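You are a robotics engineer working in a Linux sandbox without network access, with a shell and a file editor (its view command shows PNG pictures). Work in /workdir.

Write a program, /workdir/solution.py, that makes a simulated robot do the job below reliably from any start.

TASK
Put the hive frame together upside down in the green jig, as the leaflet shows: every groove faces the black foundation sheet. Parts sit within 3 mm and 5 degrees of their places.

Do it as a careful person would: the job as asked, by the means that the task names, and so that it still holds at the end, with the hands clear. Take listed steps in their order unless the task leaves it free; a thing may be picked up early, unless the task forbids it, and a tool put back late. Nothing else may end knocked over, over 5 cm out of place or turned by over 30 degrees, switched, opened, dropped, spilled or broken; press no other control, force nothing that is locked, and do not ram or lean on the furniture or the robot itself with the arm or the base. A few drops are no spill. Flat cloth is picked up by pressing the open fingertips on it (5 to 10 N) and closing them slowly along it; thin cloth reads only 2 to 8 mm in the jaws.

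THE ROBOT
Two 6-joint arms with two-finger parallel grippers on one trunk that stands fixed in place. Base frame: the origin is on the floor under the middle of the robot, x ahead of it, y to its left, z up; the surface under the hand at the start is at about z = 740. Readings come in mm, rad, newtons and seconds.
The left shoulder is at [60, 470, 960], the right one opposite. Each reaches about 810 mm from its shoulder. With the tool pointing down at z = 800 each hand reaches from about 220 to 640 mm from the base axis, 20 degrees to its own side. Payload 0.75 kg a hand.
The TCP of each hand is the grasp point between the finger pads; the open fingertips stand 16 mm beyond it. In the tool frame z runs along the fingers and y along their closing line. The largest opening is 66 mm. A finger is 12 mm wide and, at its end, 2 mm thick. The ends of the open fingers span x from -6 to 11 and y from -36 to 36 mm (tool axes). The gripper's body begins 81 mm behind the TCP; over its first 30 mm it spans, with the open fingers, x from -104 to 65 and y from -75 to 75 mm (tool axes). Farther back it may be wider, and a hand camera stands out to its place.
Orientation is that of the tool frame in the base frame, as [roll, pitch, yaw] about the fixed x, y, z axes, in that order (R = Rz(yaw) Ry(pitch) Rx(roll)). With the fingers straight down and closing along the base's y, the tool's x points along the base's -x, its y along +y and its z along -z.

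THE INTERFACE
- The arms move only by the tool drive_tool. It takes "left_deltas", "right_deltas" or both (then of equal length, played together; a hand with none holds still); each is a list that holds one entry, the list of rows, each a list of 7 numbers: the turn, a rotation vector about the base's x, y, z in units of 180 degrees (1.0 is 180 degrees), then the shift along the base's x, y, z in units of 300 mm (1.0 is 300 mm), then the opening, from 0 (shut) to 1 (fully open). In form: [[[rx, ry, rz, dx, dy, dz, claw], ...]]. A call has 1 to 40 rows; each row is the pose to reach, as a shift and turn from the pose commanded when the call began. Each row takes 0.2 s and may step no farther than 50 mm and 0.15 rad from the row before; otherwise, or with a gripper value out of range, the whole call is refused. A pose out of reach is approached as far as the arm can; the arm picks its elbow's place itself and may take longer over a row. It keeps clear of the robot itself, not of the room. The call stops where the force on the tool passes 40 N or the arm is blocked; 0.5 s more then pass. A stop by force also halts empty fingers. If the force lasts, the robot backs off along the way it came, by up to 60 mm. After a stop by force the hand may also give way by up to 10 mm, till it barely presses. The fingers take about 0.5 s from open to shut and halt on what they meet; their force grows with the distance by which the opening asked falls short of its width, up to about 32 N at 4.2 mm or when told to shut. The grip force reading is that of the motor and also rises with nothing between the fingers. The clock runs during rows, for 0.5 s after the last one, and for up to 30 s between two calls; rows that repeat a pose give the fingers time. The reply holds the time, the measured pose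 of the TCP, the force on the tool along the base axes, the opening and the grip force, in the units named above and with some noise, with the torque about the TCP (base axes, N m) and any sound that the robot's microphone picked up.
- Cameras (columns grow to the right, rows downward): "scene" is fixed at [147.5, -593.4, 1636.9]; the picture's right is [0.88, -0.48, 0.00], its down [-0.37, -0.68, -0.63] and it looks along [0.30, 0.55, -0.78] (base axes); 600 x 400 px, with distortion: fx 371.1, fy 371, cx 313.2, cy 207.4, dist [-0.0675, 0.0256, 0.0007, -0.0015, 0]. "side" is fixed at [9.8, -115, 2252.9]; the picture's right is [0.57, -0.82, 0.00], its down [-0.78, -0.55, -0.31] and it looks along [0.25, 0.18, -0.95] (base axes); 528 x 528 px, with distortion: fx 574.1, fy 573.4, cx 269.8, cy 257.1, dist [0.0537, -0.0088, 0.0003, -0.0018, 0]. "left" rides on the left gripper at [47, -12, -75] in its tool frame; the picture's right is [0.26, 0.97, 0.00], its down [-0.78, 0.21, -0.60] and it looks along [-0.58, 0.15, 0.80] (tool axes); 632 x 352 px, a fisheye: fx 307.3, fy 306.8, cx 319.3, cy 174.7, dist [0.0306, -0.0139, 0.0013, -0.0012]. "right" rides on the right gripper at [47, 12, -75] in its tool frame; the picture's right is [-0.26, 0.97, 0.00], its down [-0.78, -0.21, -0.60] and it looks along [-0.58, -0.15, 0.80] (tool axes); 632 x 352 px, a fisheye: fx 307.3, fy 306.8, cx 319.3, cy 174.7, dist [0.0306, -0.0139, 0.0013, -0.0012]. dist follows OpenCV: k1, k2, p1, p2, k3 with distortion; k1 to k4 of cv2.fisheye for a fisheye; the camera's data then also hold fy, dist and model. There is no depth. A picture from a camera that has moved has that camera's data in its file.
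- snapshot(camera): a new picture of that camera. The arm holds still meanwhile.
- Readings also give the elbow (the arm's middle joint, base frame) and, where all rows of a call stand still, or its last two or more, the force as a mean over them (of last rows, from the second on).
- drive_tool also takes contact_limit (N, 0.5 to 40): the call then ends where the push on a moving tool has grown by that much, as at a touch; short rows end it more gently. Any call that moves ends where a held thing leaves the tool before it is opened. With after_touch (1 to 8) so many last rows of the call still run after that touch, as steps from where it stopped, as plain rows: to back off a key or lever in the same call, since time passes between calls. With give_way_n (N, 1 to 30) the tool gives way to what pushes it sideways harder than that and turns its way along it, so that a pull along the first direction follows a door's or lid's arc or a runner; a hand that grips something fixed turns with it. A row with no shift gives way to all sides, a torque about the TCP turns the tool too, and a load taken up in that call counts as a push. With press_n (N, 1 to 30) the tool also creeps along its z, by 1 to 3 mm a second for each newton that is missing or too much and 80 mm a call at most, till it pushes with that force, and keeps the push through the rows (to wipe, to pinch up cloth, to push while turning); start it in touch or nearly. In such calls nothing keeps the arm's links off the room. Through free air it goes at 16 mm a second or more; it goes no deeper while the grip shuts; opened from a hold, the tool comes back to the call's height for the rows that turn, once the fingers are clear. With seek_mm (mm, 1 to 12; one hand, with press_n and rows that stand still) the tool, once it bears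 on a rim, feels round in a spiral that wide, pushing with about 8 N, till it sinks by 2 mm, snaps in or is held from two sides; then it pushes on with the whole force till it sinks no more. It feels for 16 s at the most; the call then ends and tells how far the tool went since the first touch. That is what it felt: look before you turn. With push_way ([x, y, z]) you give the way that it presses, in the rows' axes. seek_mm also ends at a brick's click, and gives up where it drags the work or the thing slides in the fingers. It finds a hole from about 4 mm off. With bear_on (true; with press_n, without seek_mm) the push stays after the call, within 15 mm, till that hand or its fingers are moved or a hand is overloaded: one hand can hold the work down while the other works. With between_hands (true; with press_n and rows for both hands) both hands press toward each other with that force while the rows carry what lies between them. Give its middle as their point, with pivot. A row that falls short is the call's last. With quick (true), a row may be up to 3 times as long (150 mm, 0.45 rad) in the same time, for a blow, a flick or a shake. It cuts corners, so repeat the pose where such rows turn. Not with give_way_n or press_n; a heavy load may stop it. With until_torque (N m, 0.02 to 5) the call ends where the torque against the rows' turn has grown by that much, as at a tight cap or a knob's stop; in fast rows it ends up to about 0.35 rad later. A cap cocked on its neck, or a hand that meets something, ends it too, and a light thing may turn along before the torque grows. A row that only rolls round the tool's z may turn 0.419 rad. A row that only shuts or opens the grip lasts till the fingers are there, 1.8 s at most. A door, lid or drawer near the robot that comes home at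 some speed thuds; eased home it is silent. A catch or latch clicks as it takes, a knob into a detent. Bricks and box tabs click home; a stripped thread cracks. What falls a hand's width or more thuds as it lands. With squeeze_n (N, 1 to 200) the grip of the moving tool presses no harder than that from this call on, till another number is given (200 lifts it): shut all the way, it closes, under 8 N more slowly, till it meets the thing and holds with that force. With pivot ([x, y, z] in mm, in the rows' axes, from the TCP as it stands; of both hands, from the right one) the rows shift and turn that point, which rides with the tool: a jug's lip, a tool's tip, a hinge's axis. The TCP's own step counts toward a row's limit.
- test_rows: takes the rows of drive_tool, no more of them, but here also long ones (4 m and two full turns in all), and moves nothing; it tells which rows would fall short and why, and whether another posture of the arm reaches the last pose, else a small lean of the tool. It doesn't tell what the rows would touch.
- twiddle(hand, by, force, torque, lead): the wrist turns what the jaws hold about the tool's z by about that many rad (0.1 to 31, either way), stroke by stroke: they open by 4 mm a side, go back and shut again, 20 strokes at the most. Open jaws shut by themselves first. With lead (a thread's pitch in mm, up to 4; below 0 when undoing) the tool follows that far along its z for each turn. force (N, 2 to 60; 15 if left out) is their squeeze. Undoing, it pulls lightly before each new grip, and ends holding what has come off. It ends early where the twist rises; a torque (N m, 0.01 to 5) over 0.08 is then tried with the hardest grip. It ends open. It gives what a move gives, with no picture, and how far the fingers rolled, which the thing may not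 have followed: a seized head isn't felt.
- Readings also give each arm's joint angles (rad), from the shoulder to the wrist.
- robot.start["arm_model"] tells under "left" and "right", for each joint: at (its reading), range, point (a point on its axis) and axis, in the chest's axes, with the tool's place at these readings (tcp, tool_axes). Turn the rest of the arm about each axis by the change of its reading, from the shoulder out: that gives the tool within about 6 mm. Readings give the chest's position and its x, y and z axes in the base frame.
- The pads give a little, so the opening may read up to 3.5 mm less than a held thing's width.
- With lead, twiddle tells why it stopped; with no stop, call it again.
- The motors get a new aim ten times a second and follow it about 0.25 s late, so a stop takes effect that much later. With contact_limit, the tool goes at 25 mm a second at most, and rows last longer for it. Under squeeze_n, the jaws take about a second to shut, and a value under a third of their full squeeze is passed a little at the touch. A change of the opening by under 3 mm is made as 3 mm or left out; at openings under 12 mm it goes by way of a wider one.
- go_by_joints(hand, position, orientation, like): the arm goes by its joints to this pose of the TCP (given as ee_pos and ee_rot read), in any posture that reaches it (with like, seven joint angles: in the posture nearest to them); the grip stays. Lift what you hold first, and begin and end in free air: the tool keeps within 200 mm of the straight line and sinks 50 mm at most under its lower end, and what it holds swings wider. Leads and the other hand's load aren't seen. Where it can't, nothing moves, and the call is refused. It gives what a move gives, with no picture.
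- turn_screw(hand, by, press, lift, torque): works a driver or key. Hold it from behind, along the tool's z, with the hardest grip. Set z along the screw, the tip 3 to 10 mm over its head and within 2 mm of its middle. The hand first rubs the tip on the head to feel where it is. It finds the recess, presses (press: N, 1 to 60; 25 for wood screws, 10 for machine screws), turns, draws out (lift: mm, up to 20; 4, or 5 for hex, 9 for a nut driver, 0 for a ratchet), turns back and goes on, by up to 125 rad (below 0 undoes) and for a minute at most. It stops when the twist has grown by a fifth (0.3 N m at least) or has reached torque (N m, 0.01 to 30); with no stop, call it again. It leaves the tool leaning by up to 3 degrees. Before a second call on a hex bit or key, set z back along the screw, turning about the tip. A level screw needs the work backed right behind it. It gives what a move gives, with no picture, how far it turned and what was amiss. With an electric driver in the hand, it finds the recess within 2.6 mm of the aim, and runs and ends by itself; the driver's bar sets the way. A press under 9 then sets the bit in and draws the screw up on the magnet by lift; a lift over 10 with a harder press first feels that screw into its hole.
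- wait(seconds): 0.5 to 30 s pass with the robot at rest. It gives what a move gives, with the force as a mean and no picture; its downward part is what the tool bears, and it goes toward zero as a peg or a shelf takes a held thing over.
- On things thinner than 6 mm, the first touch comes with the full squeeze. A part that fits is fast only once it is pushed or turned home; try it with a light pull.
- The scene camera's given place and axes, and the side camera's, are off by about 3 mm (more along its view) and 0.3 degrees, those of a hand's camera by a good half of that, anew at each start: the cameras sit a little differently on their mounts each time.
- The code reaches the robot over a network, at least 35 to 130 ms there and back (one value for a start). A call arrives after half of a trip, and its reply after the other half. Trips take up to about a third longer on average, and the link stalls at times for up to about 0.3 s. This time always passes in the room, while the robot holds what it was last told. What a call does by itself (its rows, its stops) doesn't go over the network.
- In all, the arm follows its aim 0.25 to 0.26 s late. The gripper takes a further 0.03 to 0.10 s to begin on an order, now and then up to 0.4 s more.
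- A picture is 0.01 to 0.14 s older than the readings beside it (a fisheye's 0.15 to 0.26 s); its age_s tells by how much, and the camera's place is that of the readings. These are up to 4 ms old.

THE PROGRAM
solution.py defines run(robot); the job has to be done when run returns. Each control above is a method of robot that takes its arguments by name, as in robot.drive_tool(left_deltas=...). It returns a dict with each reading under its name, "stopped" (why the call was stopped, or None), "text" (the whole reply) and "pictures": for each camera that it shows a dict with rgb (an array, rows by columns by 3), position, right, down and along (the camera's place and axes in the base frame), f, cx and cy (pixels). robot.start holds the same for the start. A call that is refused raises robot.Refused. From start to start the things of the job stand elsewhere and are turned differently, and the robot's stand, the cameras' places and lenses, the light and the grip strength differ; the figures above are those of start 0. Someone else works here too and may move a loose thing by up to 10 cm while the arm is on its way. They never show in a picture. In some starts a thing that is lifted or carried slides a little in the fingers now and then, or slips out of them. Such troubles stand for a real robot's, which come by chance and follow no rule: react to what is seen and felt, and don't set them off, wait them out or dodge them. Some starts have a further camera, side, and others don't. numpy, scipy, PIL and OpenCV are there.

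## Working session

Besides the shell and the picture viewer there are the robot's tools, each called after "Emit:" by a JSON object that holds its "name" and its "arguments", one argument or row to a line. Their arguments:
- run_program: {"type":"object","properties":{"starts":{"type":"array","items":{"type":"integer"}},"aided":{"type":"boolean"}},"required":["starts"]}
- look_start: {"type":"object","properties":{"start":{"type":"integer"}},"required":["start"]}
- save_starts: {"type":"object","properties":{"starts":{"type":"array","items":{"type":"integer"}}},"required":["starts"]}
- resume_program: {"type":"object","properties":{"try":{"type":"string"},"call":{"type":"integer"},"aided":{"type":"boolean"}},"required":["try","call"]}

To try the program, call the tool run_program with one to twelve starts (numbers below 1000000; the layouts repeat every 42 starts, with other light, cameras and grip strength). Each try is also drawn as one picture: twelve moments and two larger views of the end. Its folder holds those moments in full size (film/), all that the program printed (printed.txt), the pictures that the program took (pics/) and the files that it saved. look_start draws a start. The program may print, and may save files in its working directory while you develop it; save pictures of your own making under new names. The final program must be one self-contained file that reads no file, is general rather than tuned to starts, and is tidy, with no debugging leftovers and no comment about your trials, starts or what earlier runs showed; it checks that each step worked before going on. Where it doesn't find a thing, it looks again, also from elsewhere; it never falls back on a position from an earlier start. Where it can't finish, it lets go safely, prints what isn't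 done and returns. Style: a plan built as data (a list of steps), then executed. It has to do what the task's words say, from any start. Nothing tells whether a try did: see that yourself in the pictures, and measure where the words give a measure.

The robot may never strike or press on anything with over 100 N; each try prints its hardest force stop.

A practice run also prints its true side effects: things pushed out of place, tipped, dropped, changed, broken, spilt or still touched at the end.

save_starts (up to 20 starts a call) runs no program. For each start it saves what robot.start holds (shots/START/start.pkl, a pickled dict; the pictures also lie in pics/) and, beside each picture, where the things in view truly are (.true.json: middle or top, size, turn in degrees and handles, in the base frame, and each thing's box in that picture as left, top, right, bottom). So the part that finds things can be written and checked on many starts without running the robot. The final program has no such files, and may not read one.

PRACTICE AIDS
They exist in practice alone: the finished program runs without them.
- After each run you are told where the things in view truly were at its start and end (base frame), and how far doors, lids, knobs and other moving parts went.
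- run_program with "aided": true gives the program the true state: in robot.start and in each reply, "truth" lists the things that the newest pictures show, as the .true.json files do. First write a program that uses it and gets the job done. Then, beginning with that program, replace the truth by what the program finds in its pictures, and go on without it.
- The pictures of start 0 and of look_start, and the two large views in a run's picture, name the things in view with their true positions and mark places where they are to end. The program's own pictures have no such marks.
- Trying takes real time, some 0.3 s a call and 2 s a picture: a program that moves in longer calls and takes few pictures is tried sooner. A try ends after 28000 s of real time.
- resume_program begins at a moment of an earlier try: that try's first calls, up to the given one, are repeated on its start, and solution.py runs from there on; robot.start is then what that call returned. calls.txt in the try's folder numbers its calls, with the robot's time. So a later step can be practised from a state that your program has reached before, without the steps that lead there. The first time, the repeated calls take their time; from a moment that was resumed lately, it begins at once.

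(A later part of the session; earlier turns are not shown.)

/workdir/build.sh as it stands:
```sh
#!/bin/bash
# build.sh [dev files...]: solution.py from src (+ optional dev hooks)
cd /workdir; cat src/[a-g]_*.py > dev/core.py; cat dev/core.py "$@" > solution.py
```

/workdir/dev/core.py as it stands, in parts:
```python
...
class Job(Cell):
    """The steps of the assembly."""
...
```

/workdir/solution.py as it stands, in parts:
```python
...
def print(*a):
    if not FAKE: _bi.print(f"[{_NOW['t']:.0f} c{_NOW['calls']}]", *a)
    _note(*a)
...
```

```bash
cd /workdir; cat src/d_belief.py src/e_plan.py
```

```text
# ---------------------------------------------------------------------------------------------------------------------
# What is known: a Kalman filter over the arms' errors, the cameras' mounts and the things' poses

class Belief:
    """Each frame hangs on a parent (or the room) by a fixed pose and an uncertain twist."""

    WOBBLE = spread(0.003, 0.5)

    def __init__(self, frames):
        names = [(hand, part) for hand in HANDS for part in ("offset", "sag")] + list(HANDS) + list(frames)
        self.slot = {name: slice(6 * k, 6 * k + 6) for k, name in enumerate(names)}
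        self.x, self.P = np.zeros(6 * len(names)), np.zeros((6 * len(names),) * 2)
        self.anchor, self.joints = {}, {}
        for hand in HANDS:
            self.loosen((hand, "offset"), np.diag([0.025, 0.025, 0.03, 0.04, 0.04, 0.04]) ** 2)
            self.loosen((hand, "sag"), np.diag([0, 0.005, 0.008, 0.02, 0.02, 0]) ** 2)
            self.reset(hand, np.eye(4), self.WOBBLE)

    def reset(self, name, T, covariance, parent=None):
        slot = self.slot[name]
        self.anchor[name] = (parent, T)
        self.x[slot] = self.P[slot] = self.P[:, slot] = 0
        self.loosen(name, covariance)

    def loosen(self, name, covariance):
        self.P[self.slot[name], self.slot[name]] += covariance

    def set_joints(self, hand, q):
        """Take new readings; the part of the arm's error that has no model is forgotten as the arm moves."""
        travel = norm(q - self.joints.get(hand, q))
        keep, slot = np.exp(-travel / 0.5), self.slot[hand]
        self.joints[hand] = q
        self.x[slot] *= keep
        self.P[slot] *= keep
        self.P[:, slot] *= keep
        self.loosen(hand, (1 - keep ** 2) * self.WOBBLE)

    def joint_error(self, hand, q):
        return self.x[self.slot[hand, "offset"]] + self.x[self.slot[hand, "sag"]] * gravity_lever(hand, q)

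    def true_joints(self, hand):
        return self.joints[hand] + self.joint_error(hand, self.joints[hand])

    def joints_for(self, hand, T):
        """The true joint angles that put the tool at T."""
        return inverse(hand, T @ inv(twist(self.x[self.slot[hand]])))

    def frame(self, name):
        """A frame's pose, and how its twist depends on the state."""
        T, B = np.eye(4), np.zeros((6, len(self.x)))
        if name is None:
            return T, B
        parent, local = self.anchor[name]
        if name in HANDS:
            q = self.true_joints(name)
            T, J = forward(name, q), jacobian(name, q)
            B[:, self.slot[name, "offset"]], B[:, self.slot[name, "sag"]] = J, J * gravity_lever(name, q)
        else:
            T, B = self.frame(parent)
        local = local @ twist(self.x[self.slot[name]])
        B = adjoint(inv(local)) @ B
        B[:, self.slot[name]] += np.eye(6)
        return T @ local, B

    def pose(self, name):
        return self.frame(name)[0]

    def _between(self, base, name):
        (base_pose, base_B), (T, B) = self.frame(base), self.frame(name)
        T = inv(base_pose) @ T
        return T, B - adjoint(inv(T)) @ base_B

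    def relative(self, base, name):
        """The pose of one frame in another, and the covariance of its twist."""
        T, B = self._between(base, name)
        return T, B @ self.P @ B.T

    def doubt(self, base, name, points):
        """Covariances, along the room's axes, of where points of one frame lie relative to another."""
        J = self.pose(name)[:3, :3] @ point_jacobian(points)
        return J @ self.relative(base, name)[1] @ J.transpose(0, 2, 1)

    def hang(self, name, parent):
        """Let a frame ride on another parent from now on."""
        T, B = self._between(parent, name)
        change = np.eye(len(self.x))
        change[self.slot[name]] = B
        self.P = change @ self.P @ change.T
        self.anchor[name], self.x[self.slot[name]] = (parent, T), 0

    def shift(self, name, change):
        """Move a frame by a known amount, given in its own axes."""
        parent, local = self.anchor[name]
        slot, A = self.slot[name], adjoint(inv(change))
        self.anchor[name] = (parent, local @ twist(self.x[slot]) @ change)
        self.x[slot] = 0
        self.P[slot] = A @ self.P[slot]
        self.P[:, slot] = self.P[:, slot] @ A.T

    def update(self, base, name, measured, information, pull=np.zeros(6), noise=np.zeros((6, 6))):
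        """Take in a measurement of one frame's pose in another."""
        before = self.x.copy()
        for _ in range(3):
            T, B = self._between(base, name)
            miss = untwist(inv(measured) @ T) + B @ (before - self.x)
            gain = self.P @ B.T @ np.linalg.inv(np.eye(6) + information @ (B @ self.P @ B.T + noise))
            self.x = before + gain @ (pull - information @ miss)
        self.P -= gain @ information @ B @ self.P
        self.P = (self.P + self.P.T) / 2


# ---------------------------------------------------------------------------------------------------------------------
# Searching for paths, grasps, hand-overs and views. Joint angles here are true ones, not readings.

JOINT_WEIGHT = np.array([1.0, 1.0, 0.8, 0.4, 0.4, 0.25])
STAND_OFF, LEAD_IN, PATH_GAP = 50.0, 34.0, 18.0
HAND_OVER_COST, DROP_COST, ROLL_COST, SKEW_COST = 1.2, 2.0, 75.0, 0.6
Way = namedtuple("Way", "cost symmetry roll drop")


def travel(a, b):
    return norm((a - b) * JOINT_WEIGHT)


def joint_line(hand, a, b, step):
    """Evenly spaced postures after a up to b, such that the tool moves by about `step` from one to the next."""
    T = forward(hand, np.linspace(a, b, 9))
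    moves = untwist(inv(T[:-1]) @ T[1:])
    count = 8 * max(norm(moves[:, 3:]).max(), 260 * norm(moves[:, :3]).max()) / step
    return np.linspace(a, b, int(count) + 2)[1:]


def find_path(hand, start, goal, on_tool, solids, others, rng):
    """Postures to pass on the way to the goal, clear of the solids and the other balls; None if there is no way."""
    def clearance(q):
        balls = arm_balls(hand, q, on_tool)
        return balls[..., :3], np.minimum(gaps(balls, solids), ball_gaps(balls, others) - 10)

    ends, end_gaps = clearance(np.array([start, goal]))

    def is_free(a, b):
        centres, gap = clearance(joint_line(hand, a, b, 16))
        allowed = (end_gaps[:, None] - 1.5 + 0.2 * norm(centres - ends[:, None])).min(0)
        return (gap >= np.minimum(allowed, PATH_GAP)).all()

    if is_free(start, goal):
        return [goal]
    vias = []
    for T in forward(hand, np.array([start, goal])):
        inward = unit((shoulder(hand) - T[:3, 3]) * [1, 1, 0])
        shifts = [up * UP + back * inward for up in (0, 40, 110, 190) for back in (0, 50, 130)][1:]
        vias += [inverse(hand, pose(shifts) @ T), inverse(hand, T @ lift([-50, -120]))]
    mixed = start + (goal - start) * rng.uniform(0, 1, (40, 6))
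    mixed += rng.normal(size=(40, 6)) * [0.3, 0.25, 0.3, 0.3, 0.3, 0.3] + [0, -0.35, 0.1, 0, 0, 0]
    vias = np.vstack(vias + [mixed])
    vias = vias[np.isfinite(strain(vias))]
    nodes = np.vstack([start, goal, vias[clearance(vias)[1].min(1) > 6]])
    lengths, checked = travel(nodes[:, None], nodes) + 0.15, set()
    for _ in range(250):
        distances, before = dijkstra(lengths, indices=1, return_predecessors=True)
        if not np.isfinite(distances[0]):
            break
        route = [0]
        while route[-1] != 1:
            route.append(before[route[-1]])
        for i, j in zip(route, route[1:]):
            if (i, j) not in checked and not is_free(nodes[i], nodes[j]):
                lengths[i, j] = lengths[j, i] = np.inf
                break
            checked.add((i, j))
        else:
            return list(nodes[route[1:]])
    return None


def stroke_cost(hand, stops, widths, solids):
    """What it costs to pass stacks of tool poses (stop, candidate) with the fingers just open around the widths."""
    q = inverse(hand, stops)
    strains = strain(q)
    cost = (strains.max(0) + strains.mean(0)) / 2
    cost[np.abs(np.diff(q, axis=0)).max((0, 2)) > 0.9] = np.inf
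    for width in np.unique(widths):
        on_tool = gripper_balls(width + FINGER_ROOM)
        bulky = np.arange(len(on_tool) + 8) >= len(on_tool) - len(BODY_BALLS)
        tightest = np.full(len(cost), 40.0)
        for stop in q:
            some = np.isfinite(cost) & (widths == width) & (tightest > 0)
            gap = gaps(arm_balls(hand, stop[some], on_tool), solids) - np.where(bulky, 5, 1)
            tightest[some] = np.minimum(tightest[some], gap.min(1))
        cost += np.where(tightest > 0, np.clip(1 - tightest / 7, 0, 1) ** 2, np.inf)
    return cost


def grasp_stops(tools, rise):
    """Backed off, at the part, and raised with it."""
    return np.stack([tools @ lift(-STAND_OFF), tools @ lift(-0.4 * STAND_OFF), tools]
                    + [lift(rise * share) @ tools for share in (0.25, 0.6, 1)])


def picking_ways(hand, part, T, grasps, rise, solids):
    """For each grasp, the least cost of taking the part from the pose T, and the skew that this needs."""
    shape, skews = SHAPES[part], np.array(KINDS[part].skews)
    costs = np.full((len(skews), len(grasps.cost)), np.inf)
    for k, skew in enumerate(skews):
        least = SKEW_COST * abs(skew) * norm(np.delete(shape.size, shape.long_axis)) / 2
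        some = np.flatnonzero(costs.min(0) > least + 0.3)
        stops = grasp_stops(T @ rolled(shape, skew) @ grasps.tool[some], rise)
        costs[k, some] = least + stroke_cost(hand, stops, grasps.width[some], solids)
    return costs.min(0), skews[costs.argmin(0)]


def placing_ways(hand, part, seat, grasps, symmetries, solids):
    """For each grasp, the cheapest way to seat the part."""
    kind, best = KINDS[part], np.full((len(grasps.cost), 4), np.inf)
    for drop, roll, (k, symmetry) in itertools.product(kind.drops, kind.rolls, enumerate(symmetries)):
        least = DROP_COST * drop / kind.caught + ROLL_COST * roll ** 2
        some = np.flatnonzero(best[:, 0] > least + 0.3)
        tools = lift(drop) @ seat @ rolled(SHAPES[part], roll) @ symmetry @ grasps.tool[some]
        cost = least + stroke_cost(hand, grasp_stops(tools, kind.gate + LEAD_IN - drop), grasps.width[some], solids)
        better = cost < best[some, 0]
        best[some[better], 0], best[some[better], 1:] = cost[better], (k, roll, drop)
    return Way(*best.T)


def varied_best(grasps, cost, count=70):
    """The cheapest grasps, leaving out those that are much like a cheaper one; the given cost is added to theirs."""
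    total = grasps.cost + cost
    order = np.argsort(total)[:np.isfinite(total).sum()]
    tools = grasps.tool[order]
    key = np.round(np.hstack([tools[:, :3, 3] / 18, tools[:, :3, Z] * 2.5, tools[:, :3, X] * 0.7])) + 0.0
    order = order[np.sort(np.unique(key, axis=0, return_index=True)[1])[:count]]
    return Grasps(grasps.tool[order], grasps.width[order], total[order])


def gripper_gap(giver, taker):
    """How near two grippers on one part come while one arrives and the other leaves."""
    balls = [moved(g.tool @ lift([0, -22, -STAND_OFF]), gripper_balls(g.width + FINGER_ROOM)) for g in (giver, taker)]
    return min(ball_gaps(balls[0], balls[1][0]).min(), ball_gaps(balls[1][1:], balls[0][0]).min())


def find_meeting(hand, giver, taker, shape, now, solids, rng):
    """A pose for the part at which the other hand can take it over, with its cost; None if there is none."""
    count = 2500
    turns = Rotation.random(count, random_state=rng).as_matrix()
    middles = rng.uniform((330, -130, 900), (470, 130, 1100), (count, 3))
    T = pose(middles, turns) @ pose(-shape.middle)
    cost, postures = 0.002 * (middles[:, Z] - 900), []
    for name, grasp in ((hand, giver), (OTHER[hand], taker)):
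        tools = T @ grasp.tool
        q = inverse(name, np.stack([tools, tools @ lift(-STAND_OFF)]))
        twisting = np.abs((np.cross(middles - tools[:, :3, 3], UP) * tools[:, :3, Y]).sum(1))
        cost += strain(q).sum(0) + 0.25 * travel(q[0], now[name]) + 0.006 * twisting
        cost[np.abs(q[0] - q[1]).max(1) > 0.7] = np.inf
        postures.append((name, q, gripper_balls(FULL_OPENING)))
    for k in np.argsort(cost)[:min(25, np.isfinite(cost).sum())]:
        a, b = (arm_balls(name, q[:, k], on_tool) for name, q, on_tool in postures)
        part = moved(T[k], part_balls(shape))
        apart = min(ball_gaps(a[:, -8:], b).min(), ball_gaps(b[:, -8:], a).min())
        if apart > 20 and min(gaps(balls, solids).min() for balls in (a, b, part)) > 25:
            return cost[k], T[k]
    return None


def find_hand_over(hand, givers, takers, shape, now, solids, rng):
    """The cheapest (cost, giver, taker, pose of the part) among the grasps of this hand and of the other."""
    facing = givers.tool[:, :3, Z] @ takers.tool[:, :3, Z].T
    costs = givers.cost[:, None] + takers.cost + HAND_OVER_COST + 0.8 * np.maximum(facing, 0)
    best, meetings = (np.inf, None, None, None), 0
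    for i, j in zip(*np.unravel_index(np.argsort(costs, axis=None)[:2500], costs.shape)):
        if costs[i, j] > best[0] - 0.2 or meetings == 14:
            break
        giver, taker = pick_out(givers, i), pick_out(takers, j)
        gap = gripper_gap(giver, taker)
        cost = costs[i, j] + 0.05 * max(0, 26 - gap)
        if gap > 12 and cost < best[0] - 0.1:
            meetings += 1
            meeting = find_meeting(hand, giver, taker, shape, now, solids, rng)
            if meeting and cost + 0.3 * meeting[0] < best[0]:
                best = (cost + 0.3 * meeting[0], giver, taker, meeting[1])
    return best


def part_balls(shape):
    points = shape.grid(24)
    return np.column_stack([points, np.full(len(points), 2.0)])


Sight = namedtuple("Sight", "points doubts distance facing", defaults=((120, 280), None))


def doubts_after(sight, eyes, seen):
    """The covariances of the sight's points after a picture from each of the eyes."""
    lines = sight.points - eyes[:, None]
    across = np.eye(3) - unit(lines)[..., None] * unit(lines)[..., None, :]
    sharpness = seen / (0.1 + 0.0014 * norm(lines)) ** 2
    return np.linalg.inv(np.linalg.inv(sight.doubts + 1e-3 * np.eye(3)) + across * sharpness[..., None, None])


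def doubt_size(doubts):
    """Root mean square deviation; height counts less."""
    return np.sqrt((np.diagonal(doubts, axis1=-2, axis2=-1) @ [1, 1, 0.25]).mean(-1))


def rank_views(hand, lens, mount, sight, now, solids, blockers, keep_off, rng):
    """Postures, best first, from which the hand's camera sees the sight's points, with the doubts left after each."""
    count, on_tool = 5000, gripper_balls(FULL_OPENING)
    fingers = moved(inv(mount), finger_balls(FULL_OPENING))
    aims = lens.rays(rng.uniform(lens.size * [0.3, 0.15], lens.size * [0.7, 0.8], (400, 2)))
    aims = aims[~behind_balls(aims * 200, fingers, 9)]
    aims = aims[rng.integers(len(aims), size=count)]
    targets = sight.points[rng.integers(len(sight.points), size=count)]
    targets += rng.integers(2, size=(count, 1)) * (sight.points.mean(0) - targets)
    back = unit(rng.normal(size=(count, 3)))
    back[:, Z] = np.abs(back[:, Z]) + 0.2
    eyes = targets + unit(back) * rng.uniform(*sight.distance, (count, 1))
    turns = frame_along(-back, rng.normal(size=(count, 3))) @ frame_along(aims, [1, 0, 0]).transpose(0, 2, 1)
    q = np.vstack([now, inverse(hand, pose(eyes, turns) @ inv(mount))])
    q = q[np.isfinite(strain(q))]
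    cameras = forward(hand, q) @ mount
    eyes, local = cameras[:, :3, 3], apply(inv(cameras), sight.points)
    seen = lens.shows(lens.project(local), 25) & (local[..., Z] > 20) & ~behind_balls(local, fingers, 6)
    seen &= ~behind_balls(local, moved(inv(cameras), blockers), 4)
    seen &= ~behind_boxes(eyes, sight.points, [solid for solid in solids if solid is not UNSEEN])
    if sight.facing is not None:
        seen &= np.abs(unit(sight.points - eyes[:, None]) @ sight.facing) > 0.55
    after = doubts_after(sight, eyes, seen)
    cost = np.log(doubt_size(after)) + view_effort(q, now) + np.where(seen.any(1), 0, np.inf)
    order = np.argsort(cost)[:min(400, np.isfinite(cost).sum())]
    order = order[gaps(arm_balls(hand, q[order], on_tool), solids).min(1) > 22]
    unlike = []
    for k in order:
        if len(unlike) < 12 and (norm(eyes[unlike] - eyes[k]) > 45).all():
            if ball_gaps(arm_balls(hand, q[k], on_tool), keep_off).min() > 32:
                unlike.append(k)
    return list(zip(q[unlike], after[unlike]))


def view_effort(q, now):
    return 0.08 * travel(q, now) + 0.1 * strain(q)
```

```bash
cd /workdir; ./build.sh; wc -l solution.py; tail -25 solution.py; python3 -m pyflakes solution.py 2>&1 | head; grep -nE "open\(|pickle|truth|imwrite|\.save|sleep|start[s ]+[0-9]|trial|debug|TODO" solution.py; awk 'length>120' solution.py | wc -l; python3 -c "import solution; print(len(solution.PLAN))"; md5sum solution.py
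```

```text
2171 solution.py
        for hand in HANDS:
            self.attempt(f"take the {hand} hand away", Job.park, hand)


PLAN = [
    ("find the jig", Job.find_jig),
    ("find the parts", Job.survey),
    ("lay in the top bar", Job.fit, "top bar"),
    ("stand the left end bar on it", Job.fit, "end bar A"),
    ("stand the right end bar on it", Job.fit, "end bar B"),
    ("slide in the sheet", Job.fit, "sheet"),
    ("set the bottom bar on top", Job.fit, "bottom bar"),
    ("check the frame", Job.check),
    ("take the hands away", Job.stand_back),
]


def run(robot):
    job = Job(robot)
    for number, step in enumerate(PLAN):
        if not job.attempt(*step):
            job.give_up()
            print(f"Not done: {'; '.join(title for title, *_ in PLAN[number:])}.")
            return
    print("The frame is together.")
python3.13: No module named pyflakes
0
9
5fd35e6e1f9e31484916e21333c30703  solution.py
```

Emit:
{"name": "run_program", "arguments": {
  "starts": [32,33,34,35,36,37,38,39,40,41]
}}

```text
start 32: the program ran to its end; ended at 1022 s after 444 calls; force stops 0; side effects: none; picture: runs/028_start32/film.png
truly, at the start (base frame, mm): frame top bar middle [504.0, -279.0, 769.0], turned -80.0 degrees; frame end bar middle [508.0, 422.0, 829.0], turned -66.0 degrees; frame end bar middle [548.0, 330.0, 829.0], turned -66.0 degrees; foundation sheet middle [588.0, 402.0, 820.0], turned -66.0 degrees; frame bottom bar middle [563.0, -268.0, 765.0], turned -80.0 degrees; bar rest middle [534.0, -274.0, 750.0], turned -80.0 degrees; hive frame leaflet middle [761.0, -32.0, 873.0], turned -88.0 degrees
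truly, at the end (base frame, mm): frame top bar middle [541.0, 80.0, 764.0], turned -90.0 degrees; frame end bar middle [541.0, 178.0, 835.0], turned 0.0 degrees; frame end bar middle [541.0, -18.0, 835.0], turned 180.0 degrees; foundation sheet middle [541.0, 79.0, 837.0], turned -90.0 degrees; frame bottom bar middle [541.0, 80.0, 909.0], turned -90.0 degrees; queen cell cup middle [510.0, -495.0, 769.0], turned -90.0 degrees; frame parts rack middle [556.0, 388.0, 761.0], turned -66.0 degrees; bar rest middle [534.0, -274.0, 750.0], turned -80.0 degrees; queen cell cup middle [510.0, -545.0, 769.0], turned -90.0 degrees; queen cell cup middle [570.0, -520.0, 769.0], turned -90.0 degrees
Trying to slide in the sheet: the sheet left the left hand.
The frame is together.

start 33: the program ran to its end; ended at 844 s after 388 calls; force stops 0; side effects: none; picture: runs/028_start33/film.png
truly, at the start (base frame, mm): frame top bar middle [456.0, -217.0, 769.0], turned -72.0 degrees; frame end bar middle [539.0, 490.0, 829.0], turned -73.0 degrees; frame end bar middle [569.0, 395.0, 829.0], turned -73.0 degrees; foundation sheet middle [616.0, 462.0, 820.0], turned -73.0 degrees; frame bottom bar middle [513.0, -198.0, 765.0], turned -72.0 degrees; bar rest middle [485.0, -208.0, 750.0], turned -72.0 degrees; frame parts rack middle [583.0, 451.0, 761.0], turned -73.0 degrees
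truly, at the end (base frame, mm): frame top bar middle [541.0, 130.0, 764.0], turned -90.0 degrees; frame end bar middle [541.0, 229.0, 834.0], turned 0.0 degrees; frame end bar middle [541.0, 32.0, 835.0], turned 180.0 degrees; foundation sheet middle [541.0, 132.0, 837.0], turned -90.0 degrees; frame bottom bar middle [541.0, 131.0, 909.0], turned -90.0 degrees; queen cell cup middle [510.0, -445.0, 769.0], turned -90.0 degrees; queen cell cup middle [510.0, -495.0, 769.0], turned -90.0 degrees; bar rest middle [485.0, -208.0, 750.0], turned -72.0 degrees; queen cell cup middle [570.0, -470.0, 769.0], turned -90.0 degrees; queen cell cup middle [510.0, -545.0, 769.0], turned -90.0 degrees; cup rack middle [540.0, -495.0, 750.0], turned -90.0 degrees; queen cell cup middle [570.0, -520.0, 769.0], turned -90.0 degrees; frame parts rack middle [584.0, 452.0, 761.0], turned -72.0 degrees
The frame is together.

start 34: the program ran to its end; ended at 892 s after 399 calls; force stops 0; side effects: none; picture: runs/028_start34/film.png
truly, at the start (base frame, mm): frame top bar middle [436.0, -279.0, 769.0], turned -115.0 degrees; frame end bar middle [459.0, 333.0, 829.0], turned -64.0 degrees; frame end bar middle [502.0, 242.0, 829.0], turned -64.0 degrees; foundation sheet middle [539.0, 316.0, 820.0], turned -64.0 degrees; frame bottom bar middle [491.0, -304.0, 765.0], turned -115.0 degrees; bar rest middle [463.0, -292.0, 750.0], turned -115.0 degrees
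truly, at the end (base frame, mm): frame top bar middle [541.0, 30.0, 764.0], turned -90.0 degrees; frame end bar middle [541.0, 128.0, 835.0], turned 0.0 degrees; frame end bar middle [541.0, -68.0, 835.0], turned 180.0 degrees; foundation sheet middle [541.0, 31.0, 837.0], turned -90.0 degrees; frame bottom bar middle [541.0, 32.0, 909.0], turned -90.0 degrees; bar rest middle [463.0, -292.0, 750.0], turned -115.0 degrees; frame parts rack middle [509.0, 301.0, 761.0], turned -65.0 degrees; queen cell cup middle [510.0, -545.0, 769.0], turned -90.0 degrees
Trying to slide in the sheet: the sheet left the left hand.
The frame is together.

start 35: the program ran to its end; ended at 1095 s after 386 calls; force stops 0; side effects: none; picture: runs/028_start35/film.png
truly, at the start (base frame, mm): frame top bar middle [534.0, -187.0, 769.0], turned -96.0 degrees; frame end bar middle [497.0, 424.0, 829.0], turned -55.0 degrees; frame end bar middle [555.0, 342.0, 829.0], turned -55.0 degrees; foundation sheet middle [579.0, 421.0, 820.0], turned -55.0 degrees; frame bottom bar middle [593.0, -193.0, 765.0], turned -96.0 degrees; bar rest middle [563.0, -190.0, 750.0], turned -96.0 degrees
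truly, at the end (base frame, mm): frame top bar middle [443.0, -326.0, 749.0], turned -69.0 degrees; frame end bar middle [497.0, 424.0, 829.0], turned -55.0 degrees; frame end bar middle [555.0, 342.0, 829.0], turned -55.0 degrees; foundation sheet middle [579.0, 421.0, 820.0], turned -55.0 degrees; frame bottom bar middle [593.0, -193.0, 765.0], turned -96.0 degrees; frame parts rack middle [551.0, 400.0, 761.0], turned -55.0 degrees; queen cell cup middle [610.0, -495.0, 769.0], turned -90.0 degrees; bar rest middle [563.0, -190.0, 750.0], turned -96.0 degrees
Trying to lay in the top bar: no hand can take the top bar to its seat.
Trying to lay in the top bar: the top bar left the right hand.
Trying to lay in the top bar: no hand can take the top bar to its seat.
Trying to lay in the top bar: the top bar left the right hand.
Trying to lay in the top bar: no hand can take the top bar to its seat.
Trying to lay in the top bar: no hand can take the top bar to its seat.
Trying to lay in the top bar: no hand can take the top bar to its seat.
Trying to lay in the top bar: no hand can take the top bar to its seat.
Not done: lay in the top bar; stand the left end bar on it; stand the right end bar on it; slide in the sheet; set the bottom bar on top; check the frame; take the hands away.

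start 36: the program ran to its end; ended at 900 s after 395 calls; force stops 0; side effects: none; picture: runs/028_start36/film.png
truly, at the start (base frame, mm): frame top bar middle [635.0, -410.0, 769.0], turned -73.0 degrees; frame end bar middle [485.0, 316.0, 829.0], turned -112.0 degrees; frame end bar middle [448.0, 223.0, 829.0], turned -112.0 degrees; foundation sheet middle [527.0, 245.0, 820.0], turned -112.0 degrees; frame bottom bar middle [692.0, -391.0, 765.0], turned -73.0 degrees; queen cell cup middle [510.0, -695.0, 769.0], turned -90.0 degrees; queen cell cup middle [510.0, -745.0, 769.0], turned -90.0 degrees; queen cell cup middle [510.0, -645.0, 769.0], turned -90.0 degrees; frame parts rack middle [495.0, 258.0, 761.0], turned -112.0 degrees; cup rack middle [540.0, -695.0, 750.0], turned -90.0 degrees; queen cell cup middle [570.0, -720.0, 769.0], turned -90.0 degrees; queen cell cup middle [570.0, -670.0, 769.0], turned -90.0 degrees; cell bar middle [425.0, -960.0, 751.0], turned -90.0 degrees
truly, at the end (base frame, mm): frame top bar middle [540.0, -70.0, 764.0], turned 90.0 degrees; frame end bar middle [539.0, 29.0, 835.0], turned 0.0 degrees; frame end bar middle [541.0, -168.0, 835.0], turned -180.0 degrees; foundation sheet middle [540.0, -69.0, 837.0], turned 90.0 degrees; frame bottom bar middle [540.0, -68.0, 909.0], turned 90.0 degrees; frame parts rack middle [495.0, 258.0, 761.0], turned -112.0 degrees
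The frame is together.

start 37: the program ran to its end; ended at 844 s after 380 calls; force stops 0; side effects: none; picture: runs/028_start37/film.png
truly, at the start (base frame, mm): frame top bar middle [614.0, -304.0, 769.0], turned -91.0 degrees; frame end bar middle [555.0, 376.0, 829.0], turned -125.0 degrees; frame end bar middle [497.0, 295.0, 829.0], turned -125.0 degrees; foundation sheet middle [579.0, 298.0, 820.0], turned -125.0 degrees; frame bottom bar middle [674.0, -305.0, 765.0], turned -91.0 degrees; frame parts rack middle [551.0, 318.0, 761.0], turned -125.0 degrees
truly, at the end (base frame, mm): frame top bar middle [540.0, 30.0, 764.0], turned -90.0 degrees; frame end bar middle [541.0, 128.0, 834.0], turned 0.0 degrees; frame end bar middle [539.0, -68.0, 834.0], turned 180.0 degrees; foundation sheet middle [540.0, 30.0, 837.0], turned 90.0 degrees; frame bottom bar middle [540.0, 30.0, 909.0], turned -91.0 degrees; frame parts rack middle [550.0, 318.0, 761.0], turned -125.0 degrees; queen cell cup middle [510.0, -545.0, 769.0], turned -90.0 degrees
The frame is together.

start 38: the program ran to its end; ended at 840 s after 380 calls; force stops 0; side effects: none; picture: runs/028_start38/film.png
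truly, at the start (base frame, mm): frame top bar middle [407.0, -203.0, 769.0], turned -69.0 degrees; frame end bar middle [581.0, 373.0, 829.0], turned -102.0 degrees; frame end bar middle [560.0, 276.0, 829.0], turned -102.0 degrees; foundation sheet middle [634.0, 310.0, 820.0], turned -102.0 degrees; frame bottom bar middle [463.0, -182.0, 765.0], turned -69.0 degrees; bar rest middle [435.0, -192.0, 750.0], turned -69.0 degrees; frame parts rack middle [600.0, 318.0, 761.0], turned -102.0 degrees; hive frame leaflet middle [752.0, -60.0, 873.0], turned -78.0 degrees
truly, at the end (base frame, mm): frame top bar middle [540.0, 30.0, 764.0], turned -90.0 degrees; frame end bar middle [541.0, 128.0, 834.0], turned -1.0 degrees; frame end bar middle [539.0, -68.0, 834.0], turned 180.0 degrees; foundation sheet middle [540.0, 29.0, 837.0], turned -91.0 degrees; frame bottom bar middle [540.0, 30.0, 909.0], turned -90.0 degrees; bar rest middle [435.0, -192.0, 750.0], turned -69.0 degrees; queen cell cup middle [510.0, -545.0, 769.0], turned -90.0 degrees; frame parts rack middle [601.0, 318.0, 761.0], turned -103.0 degrees
Trying to set the bottom bar on top: the bottom bar is not in its seat.
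The frame is together.

start 39: the program ran to its end; ended at 795 s after 358 calls; force stops 0; side effects: none; picture: runs/028_start39/film.png
truly, at the start (base frame, mm): frame top bar middle [506.0, -303.0, 769.0], turned -116.0 degrees; frame end bar middle [492.0, 367.0, 829.0], turned -88.0 degrees; frame end bar middle [495.0, 267.0, 829.0], turned -88.0 degrees; foundation sheet middle [558.0, 320.0, 820.0], turned -88.0 degrees; frame bottom bar middle [560.0, -329.0, 765.0], turned -116.0 degrees; bar rest middle [533.0, -316.0, 750.0], turned -116.0 degrees; hive frame leaflet middle [724.0, 121.0, 873.0], turned -93.0 degrees
truly, at the end (base frame, mm): frame top bar middle [540.0, 30.0, 764.0], turned -90.0 degrees; frame end bar middle [539.0, 128.0, 835.0], turned 0.0 degrees; frame end bar middle [541.0, -68.0, 834.0], turned -180.0 degrees; foundation sheet middle [540.0, 30.0, 837.0], turned -90.0 degrees; frame bottom bar middle [540.0, 31.0, 909.0], turned -90.0 degrees; frame parts rack middle [522.0, 318.0, 761.0], turned -88.0 degrees; bar rest middle [533.0, -316.0, 750.0], turned -116.0 degrees; queen cell cup middle [510.0, -545.0, 769.0], turned -90.0 degrees
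The frame is together.

start 40: the program ran to its end; ended at 1197 s after 508 calls; force stops 0; side effects: none; picture: runs/028_start40/film.png
truly, at the start (base frame, mm): frame top bar middle [437.0, -308.0, 769.0], turned -76.0 degrees; frame end bar middle [543.0, 376.0, 829.0], turned -104.0 degrees; frame end bar middle [519.0, 279.0, 829.0], turned -104.0 degrees; foundation sheet middle [594.0, 312.0, 820.0], turned -104.0 degrees; frame bottom bar middle [495.0, -293.0, 765.0], turned -76.0 degrees; bar rest middle [466.0, -301.0, 750.0], turned -76.0 degrees
truly, at the end (base frame, mm): frame top bar middle [541.0, -20.0, 764.0], turned 90.0 degrees; frame end bar middle [541.0, 78.0, 834.0], turned 0.0 degrees; frame end bar middle [541.0, -118.0, 834.0], turned -180.0 degrees; foundation sheet middle [541.0, -21.0, 837.0], turned 90.0 degrees; frame bottom bar middle [541.0, -20.0, 909.0], turned -90.0 degrees; bar rest middle [466.0, -301.0, 750.0], turned -76.0 degrees; frame parts rack middle [559.0, 320.0, 761.0], turned -104.0 degrees
Trying to lay in the top bar: the top bar left the right hand.
Trying to lay in the top bar: the top bar left the right hand.
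Trying to slide in the sheet: the sheet left the left hand.
Trying to slide in the sheet: the sheet was not seen in its seat.
The frame is together.

start 41: the program ran to its end; ended at 839 s after 372 calls; force stops 0; side effects: none; picture: runs/028_start41/film.png
truly, at the start (base frame, mm): frame top bar middle [473.0, -287.0, 769.0], turned -98.0 degrees; frame end bar middle [507.0, 293.0, 829.0], turned -84.0 degrees; frame end bar middle [517.0, 194.0, 829.0], turned -84.0 degrees; foundation sheet middle [577.0, 250.0, 820.0], turned -84.0 degrees; frame bottom bar middle [532.0, -295.0, 765.0], turned -98.0 degrees; bar rest middle [503.0, -291.0, 750.0], turned -98.0 degrees
truly, at the end (base frame, mm): frame top bar middle [590.0, -20.0, 764.0], turned -90.0 degrees; frame end bar middle [590.0, 78.0, 834.0], turned 0.0 degrees; frame end bar middle [591.0, -118.0, 834.0], turned -180.0 degrees; foundation sheet middle [591.0, -21.0, 837.0], turned -90.0 degrees; frame bottom bar middle [590.0, -20.0, 909.0], turned -90.0 degrees; bar rest middle [503.0, -291.0, 750.0], turned -98.0 degrees; frame parts rack middle [542.0, 246.0, 761.0], turned -84.0 degrees
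The frame is together.
```

View /workdir/runs/028_start35/film.png

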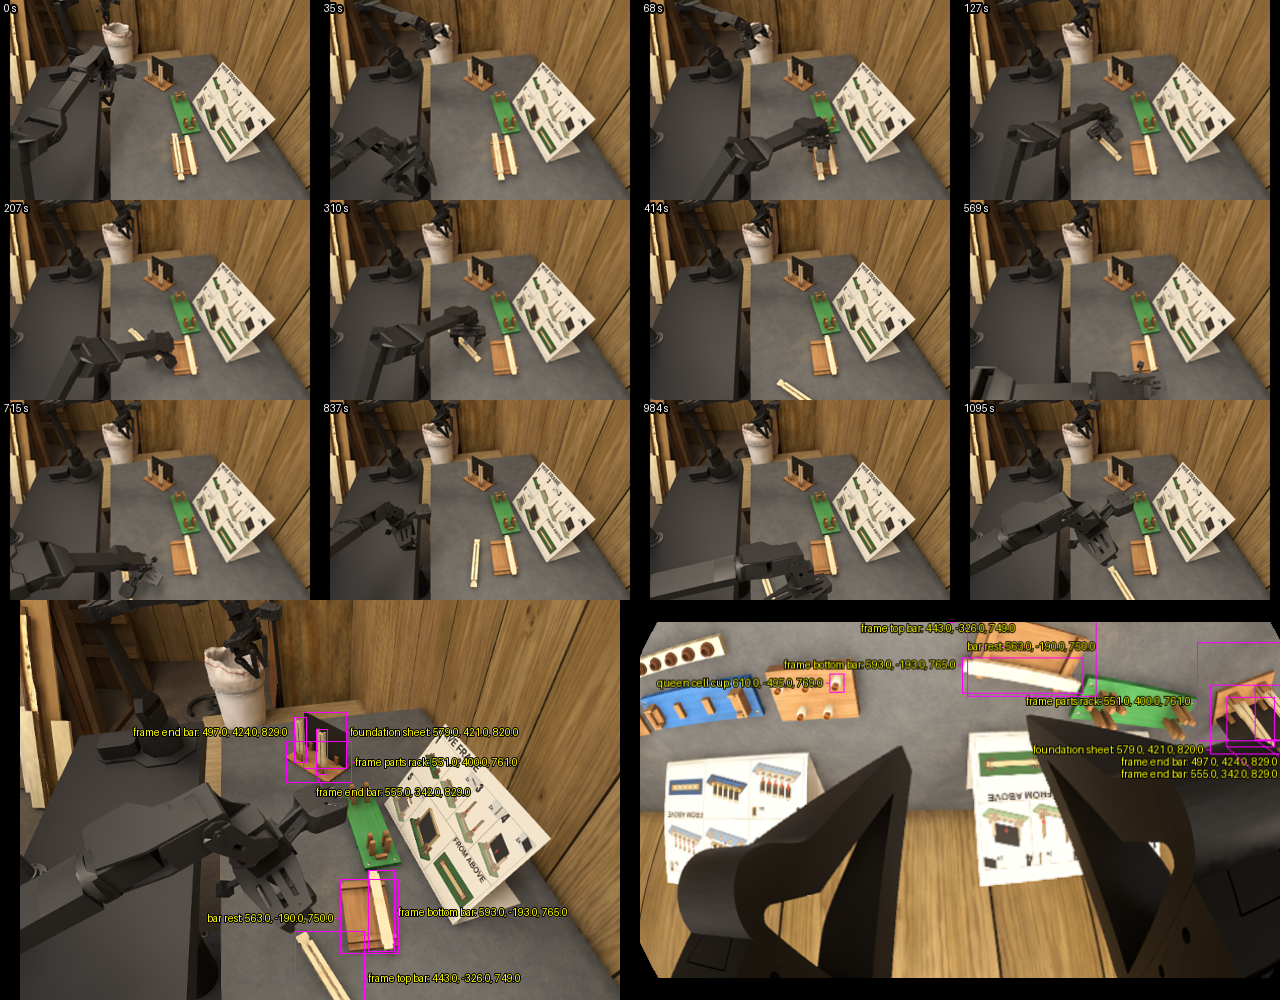

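```bash
cd /workdir; cp solution.py dev/solution_v7_clean.py; ls runs/028_start35 runs/028_start35/pics | head -40; sed -n 80,140p dev/hooks.py; head -c 1500 runs/028_start35/calls.txt
```

```text
runs/028_start35:
calls.txt
film
film.png
pics
printed.txt
solution.py

runs/028_start35/pics:
000_left.json
000_left.png
000_right.json
000_right.png
000_scene.json
000_scene.png
000_side.json
000_side.png
004_left.json
004_left.png
008_right.json
008_right.png
009_scene.json
009_scene.png
010_side.json
010_side.png
012_left.json
012_left.png
015_left.json
015_left.png
018_left.json
018_left.png
019_right.json
019_right.png
022_right.json
022_right.png
025_right.json
025_right.png
026_scene.json
026_scene.png
027_side.json
def _off(self, hand, T, point): return ((self.belief.pose(hand) - T) @ np.r_[point, 1])[:3]
def _creep2(self, hand, T, onward, point=np.zeros(3), *a, **k):
    c = _NOW["calls"]; _TR.clear(); _TR.append((T, point))
    try: r = _creep(self, hand, T, onward, point, *a, **k)
    finally: tr = _TR[1:]; _TR.clear()
    _say("creep", hand, r, "q3 %.2f" % self.belief.joints[hand][2], "turn", np.degrees(untwist(self.belief.pose(hand) @ inv(T))[:3]).round(1), " ".join(tr[-14:]))
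    return r
Cell.creep = _creep2
_TR = []
_follow = Cell.follow
def _follow2(self, hand, *a, **k):
    r = _follow(self, hand, *a, **k)
    if _TR: _TR.append("(%.1f %.1f %.0f)" % tuple(_off(self, hand, *_TR[0])))
    return r
Cell.follow = _follow2
class _Spy:
    def __init__(self, robot): self._r = robot; self.start = robot.start; self.Refused = robot.Refused
    def __getattr__(self, name):
        f = getattr(self._r, name)
        def g(**k):
            o = f(**k); _NOW["calls"] += 1; _NOW["t"] = o.get("t", _NOW["t"])
            if name != "snapshot":
                _MOV.append(dict(name=name, args=k, call=_NOW["calls"], read={a: b for a, b in o.items() if a != "pictures"}))
                x = [l for l in o["text"].split("\n") if l and not any(l.startswith(p) for p in ("t:", "left_", "right_", "chest", "right joints", "left joints"))]
                if x or o["stopped"]: _say("** ", name, list(k), x, o["stopped"])
            elif o.get("truth"): _MOV.append(dict(name=name, call=_NOW["calls"], truth=o["truth"]))
            return o
        return g
_init = Cell.__init__
def _init2(self, robot):
    global JOB
    JOB = self; _init(self, robot)
Cell.__init__ = _init2
_run = run
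def run(robot):
    _LOG.clear(); _MOV.clear(); _TXT.clear(); _NOW.update(t=0.0, calls=0)
    try: _run(_Spy(robot))
    except Exception: print(_tb.format_exc())
    finally:
        b = JOB.belief
        for n in JOB.known: _note("END", n, apply(b.pose(n), [SHAPES[n].middle])[0].round(1), apply(b.relative("jig", n)[0], [SHAPES[n].middle])[0].round(1) if "jig" in JOB.known else "")
        for h in HANDS: _note("END", h, np.degrees(b.x[b.slot[h, "offset"]]).round(2), np.degrees(b.x[b.slot[h, "sag"]]).round(2))
        import resource; _note("END peak MB", resource.getrusage(0).ru_maxrss >> 10, "cpu", round(_tm.process_time()))
        if SAVE:
            open("trace.txt", "w").write("\n".join(_TXT) + "\n")
            for e in _LOG: e["fits"] = [(n, r, [None if f is None else (tuple(f[0]), f[1]) for f in fs]) for n, r, fs in e["fits"]]
            _pk.dump(_LOG, open("log.pkl", "wb")); _pk.dump(_MOV, open("mov.pkl", "wb"))
1 0.8 s go_by_joints
2 8.1 s drive_tool
3 8.2 s snapshot
4 9.1 s go_by_joints
5 13.2 s drive_tool
6 13.3 s snapshot
7 13.4 s snapshot
8 13.6 s snapshot
9 17.5 s drive_tool
10 17.6 s snapshot
11 20.4 s drive_tool
12 20.5 s snapshot
13 27.4 s drive_tool
14 27.5 s snapshot
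15 27.8 s snapshot
16 35.5 s drive_tool
17 35.5 s snapshot
18 40.6 s drive_tool
19 40.7 s snapshot
20 40.9 s snapshot
21 41.0 s snapshot
22 49.0 s drive_tool
23 49.1 s snapshot
24 55.6 s drive_tool
25 55.7 s snapshot
26 57.4 s drive_tool
27 59.5 s drive_tool
28 61.6 s drive_tool
29 63.6 s drive_tool
30 65.8 s drive_tool
31 67.8 s drive_tool
32 70.0 s drive_tool
33 72.0 s drive_tool
34 74.2 s drive_tool
35 76.4 s drive_tool
36 78.0 s drive_tool
37 80.2 s drive_tool
38 80.3 s snapshot
39 85.6 s drive_tool
40 85.7 s snapshot
41 99.4 s drive_tool
42 102.2 s drive_tool
43 104.2 s drive_tool
44 106.3 s drive_tool
45 108.3 s drive_tool
46 110.3 s drive_tool
47 112.3 s drive_tool
48 114.3 s drive_tool
49 116.3 s drive_tool
50 118.3 s drive_tool
51 119.7 s drive_tool
52 121.1 s drive_tool
53 122.5 s drive_tool
54 124.1 s drive_tool
55 126.5 s drive_tool
56 130.3 s drive_tool
57 131.8 s drive_tool
58 133.4 s drive_tool
59 139.7 s drive_tool
60 139.8 s snapshot
61 146.6 s drive_tool
62 146.8 s snapshot
63 150.8 s drive_tool
64 150.9 s snapshot
65 151.1 s snapshot
66 151.2 s snapshot
67 183.7 s drive_tool
68 183.8 s snapshot
69 186.8 s drive_tool
70 186.9 s snapshot
71 191.4 s drive_tool
72 191.5 s snapshot
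73 195.9 s dri
```

```bash
cd /workdir; cat > dev/one_attempt.py <<'EOF'

ATTEMPTS = 1
import pickle as _p2
_bring = Job.set_down
def _sd(self, hand):
    _p2.dump(dict(belief=self.belief, known=self.known, held=self.held, taken=self.taken, placed=self.placed), open("state.pkl", "wb"))
    return _bring(self, hand)
Job.set_down = _sd
EOF
./build.sh dev/hooks.py dev/one_attempt.py; cat dev/brief.sh
```

```text
#!/bin/bash
# brief.sh run_start [width]
grep -v "#" /workdir/runs/$1/trace.txt | grep -vE "^END|(watch|inspect|grip|lower|is_seated|find_group) ->.*True|-> None|choose_hand_over [lr]|choose_grasp [tebs]|find_group|  grip " | sed -E 's/ +/ /g' | cut -c1-${2:-200}
```

Emit:
{"name": "run_program", "arguments": {
  "starts": [35]
}}

```text
start 35: the program ran to its end; ended at 84 s after 43 calls; force stops 0; side effects: hf top is still touched; picture: runs/029_start35/film.png
truly, at the start (base frame, mm): frame top bar middle [534.0, -187.0, 769.0], turned -96.0 degrees; frame end bar middle [497.0, 424.0, 829.0], turned -55.0 degrees; frame end bar middle [555.0, 342.0, 829.0], turned -55.0 degrees; foundation sheet middle [579.0, 421.0, 820.0], turned -55.0 degrees; frame bottom bar middle [593.0, -193.0, 765.0], turned -96.0 degrees; bar rest middle [563.0, -190.0, 750.0], turned -96.0 degrees
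truly, at the end (base frame, mm): frame top bar middle [533.0, -187.0, 811.0], turned -96.0 degrees; frame end bar middle [497.0, 424.0, 829.0], turned -55.0 degrees; frame end bar middle [555.0, 342.0, 829.0], turned -55.0 degrees; foundation sheet middle [579.0, 421.0, 820.0], turned -55.0 degrees; frame bottom bar middle [593.0, -193.0, 765.0], turned -96.0 degrees; bar rest middle [563.0, -190.0, 750.0], turned -96.0 degrees; queen cell cup middle [610.0, -495.0, 769.0], turned -90.0 degrees; hive frame leaflet middle [828.0, -45.0, 873.0], turned -85.0 degrees; queen cell cup middle [670.0, -520.0, 769.0], turned -90.0 degrees; queen cell cup middle [610.0, -545.0, 769.0], turned -90.0 degrees; cup rack middle [640.0, -545.0, 750.0], turned -90.0 degrees; queen cell cup middle [670.0, -570.0, 769.0], turned -90.0 degrees; queen cell cup middle [610.0, -595.0, 769.0], turned -90.0 degrees
[84 c43] Traceback (most recent call last):
  File "solution.py", line 2287, in run
    try: _run(_Spy(robot))
         ~~~~^^^^^^^^^^^^^
  File "solution.py", line 2167, in run
    if not job.attempt(*step):
           ~~~~~~~~~~~^^^^^^^
  File "solution.py", line 2137, in attempt
    step(self, *arguments)
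    ~~~~^^^^^^^^^^^^^^^^^^
  File "solution.py", line 2115, in fit
    self.bring(part)
    ~~~~~~~~~~^^^^^^
  File "solution.py", line 2111, in bring
    self.set_down(*self.held)
    ~~~~~~~~~~~~~^^^^^^^^^^^^
  File "solution.py", line 2303, in _sd
    _p2.dump(dict(belief=self.belief, known=self.known, held=self.held, taken=self.taken, placed=self.placed), open("state.pkl", "wb"))
    ~~~~~~~~^^^^^^^^^^^^^^^^^^^^^^^^^^^^^^^^^^^^^^^^^^^^^^^^^^^^^^^^^^^^^^^^^^^^^^^^^^^^^^^^^^^^^^^^^^^^^^^^^^^^^^^^^^^^^^^^^^^^^^^^^^^
_pickle.PicklingError: Can't pickle <class '<run_path>.Belief'>: import of module '<run_path>' failed
```

```bash
cd /workdir; cut -c1-220 runs/029_start35/trace.txt
```

```text
[  13.2 c8] find_group jig dict_values
[  13.2 c8]   find_group -> True (0.3s cpu)
[  13.2 c8]   #2 scene jig: True n202 m0.78 f0.83 s0 moved [-2.2  4.1 -3.2] g1.0
[  13.2 c8]   #3 side jig: True n69 m0.92 f0.97 s1 moved [-7.3  3.5  0.5] g1.0
[  13.2 c8]   #0 left jig: True n379 m0.86 f0.92 s7 moved [-20.2   4.2   1.8] g1.0
[  13.2 c8]   #1 right jig: True n367 m0.86 f0.90 s2 moved [-1.8 -2.3  2.6] g1.0
[  16.1 c10]   #4 left jig: True n370 m0.82 f0.90 s0 moved [ 0.   0.4 -0.3] g1.0
[  27.1 c13]   #5 left jig: True n405 m0.82 f0.90 s0 moved [-0.7 -2.6 -1.1] g1.0
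[  31.6 c15]   #6 left jig: True n244 m0.66 f0.77 s1 moved [ 0.7 -1.3  0.4] g1.0
[  33.9 c17]   #7 right jig: True n410 m0.80 f0.86 s1 moved [-0.6 -3.2 -1.1] g1.0
[  36.4 c19]   #8 right jig: True n98 m0.81 f0.84 s0 moved [0.1 1.3 1.4] g1.0
[  38.7 c21]   #9 right jig: True n26 m1.00 f1.00 s0 moved [-0.1 -0.1 -0. ] g1.0
[  38.7 c23] find_group leaflet list
[  38.7 c23]   find_group -> True (1.0s cpu)
[  38.7 c23] find_group rest list
[  38.7 c23]   find_group -> True (0.6s cpu)
[  38.7 c23] find_group rack list
[  38.7 c23]   find_group -> True (1.2s cpu)
[  38.7 c23]   #10 scene jig: True n204 m0.77 f0.83 s0 moved [ 0.   0.1 -0.2] g1.0
[  38.7 c23]   #10 scene leaflet: True n102 m1.00 f1.00 s0 moved [ 1.6 -2.   2.2] g1.0
[  38.7 c23]   #11 side jig: True n340 m0.87 f0.92 s0 moved [0.2 0.2 0.5] g1.0
[  38.7 c23]   #11 side leaflet: True n90 m1.00 f1.00 s2 moved [ 0.8 -0.3 -0.6] g1.0
[  38.7 c23] locate top bar
[  38.7 c23]   inspect right top bar
[  45.6 c25]       #12 right jig: True n54 m0.82 f0.91 s1 moved [-0.5 -0.9 -1. ] g1.0
[  45.6 c25]       #12 right top bar: True n235 m0.96 f1.00 s1 moved [ 1.2 -2.3  0. ] g2.0
[  45.6 c25]       #12 right rest: True n155 m0.79 f0.98 s0 moved [ 1.3 -1.6  0.2] g1.0
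[  45.6 c25]       #12 right bottom bar: True n191 m0.99 f1.00 s1 moved [ 1.3 -0.7 -0.1] g1.8
[  45.6 c25]     inspect -> True (0.5s cpu)
[  45.6 c25] choose_grasp top bar
[  45.6 c25]   choose_grasp -> (right, G(p=[-0. -0. 14.] z=[ 0.  0. -1.] x=[-1.  0. -0.] w=27.0 c=0.00)) (2.7s cpu)
[  45.6 c25] close_in right top bar G(p=[-0. -0. 14.] z=[ 0.  0. -1.] x=[-1.  0. -0.] w=27.0 c=0.00) 0.0
[  51.6 c27]     #13 right top bar: True n132 m0.97 f1.00 s1 moved [ 0.6  1.  -0.7] g3.0
[  51.6 c27]     #13 right rest: True n85 m0.92 f1.00 s0 moved [0.  0.2 0.4] g1.0
[  51.6 c27]     #13 right bottom bar: True n52 m0.85 f1.00 s0 moved [-0.  -0.   0.1] g1.8
[  74.3 c38]   creep right True q3 1.05 turn [ 0.2 -0.4  0.1] (0.3 0.8 48) (-0.9 -0.6 41) (1.0 0.4 36) (0.4 -0.4 31) (0.6 -0.2 27) (0.3 -0.3 20) (0.1 -0.2 14) (-0.5 1.1 7) (3.3 2.1 5) (-1.7 -1.4 -3)
[  74.3 c38]   grip right top bar 27.0 0.0
[  75.9 c39]     grip -> True (0.0s cpu)
[  77.9 c41]   #14 right rest: None n20 m0.00 f0.04 s0 moved [0. 0. 0.] g1.0
[  77.9 c41]   #14 right bottom bar: True n32 m1.00 f1.00 s0 moved [ 0.   0.1 -0.2] g2.6
[  77.9 c41] lift_clear right top bar
[  77.9 c41]   inspect left top bar
[  83.6 c43]       #15 left jig: True n117 m0.77 f0.88 s1 moved [-1.7  1.7 -0.2] g1.0
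[  83.6 c43]       #15 left top bar: True n174 m0.92 f1.00 s1 moved [-0.5 -0.7  1.8] g4.0
[  83.6 c43]     inspect -> True (0.4s cpu)
[  83.6 c43] choose_hand_over right top bar inf
[  83.6 c43]   choose_hand_over -> None (2.0s cpu)
[  83.6 c43] choose_hand_over right top bar inf
[  83.6 c43]   choose_hand_over -> None (1.8s cpu)
[  83.6 c43] choose_hand_over right top bar inf
[  83.6 c43]   choose_hand_over -> None (1.8s cpu)
Traceback (most recent call last):
  File "solution.py", line 2287, in run
    try: _run(_Spy(robot))
         ~~~~^^^^^^^^^^^^^
  File "solution.py", line 2167, in run
    if not job.attempt(*step):
           ~~~~~~~~~~~^^^^^^^
  File "solution.py", line 2137, in attempt
    step(self, *arguments)
    ~~~~^^^^^^^^^^^^^^^^^^
  File "solution.py", line 2115, in fit
    self.bring(part)
    ~~~~~~~~~~^^^^^^
  File "solution.py", line 2111, in bring
    self.set_down(*self.held)
    ~~~~~~~~~~~~~^^^^^^^^^^^^
  File "solution.py", line 2303, in _sd
    _p2.dump(dict(belief=self.belief, known=self.known, held=self.held, taken=self.taken, placed=self.placed), open("state.pkl", "wb"))
    ~~~~~~~~^^^^^^^^^^^^^^^^^^^^^^^^^^^^^^^^^^^^^^^^^^^^^^^^^^^^^^^^^^^^^^^^^^^^^^^^^^^^^^^^^^^^^^^^^^^^^^^^^^^^^^^^^^^^^^^^^^^^^^^^^^^
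_pickle.PicklingError: Can't pickle <class '<run_path>.Belief'>: import of module '<run_path>' failed

END jig [643.5  80.  773.7] [ 0.  -0.  19.7]
END leaflet [812.9 -46.7 871.7] [-126.7 -169.3  117.9]
END rest [ 566.8 -189.7  750. ] [-269.7   76.9   -3.8]
END top bar [ 535.8 -186.8  810.3] [-266.8  107.9   56.5]
END bottom bar [ 596.7 -192.9  764.8] [-272.9   46.9   11. ]
END rack [555.  400.  760.5] [320.   88.4   6.4]
END end bar A [501.7 423.8 829.5] [343.8 141.6  75.4]
END end bar B [559.1 341.8 829.5] [261.9  84.3  75.5]
END sheet [583.7 420.1 820.5] [340.1  59.7  66.4]
END left [-1.82 -0.15 -0.35  4.5   0.45  2.29] [0.   0.1  0.   0.22 0.08 0.  ]
END right [-0.45 -0.   -0.06  1.58 -0.74  2.12] [ 0.    0.07 -0.06  0.42  0.09  0.  ]
END peak MB 360 cpu 16
```

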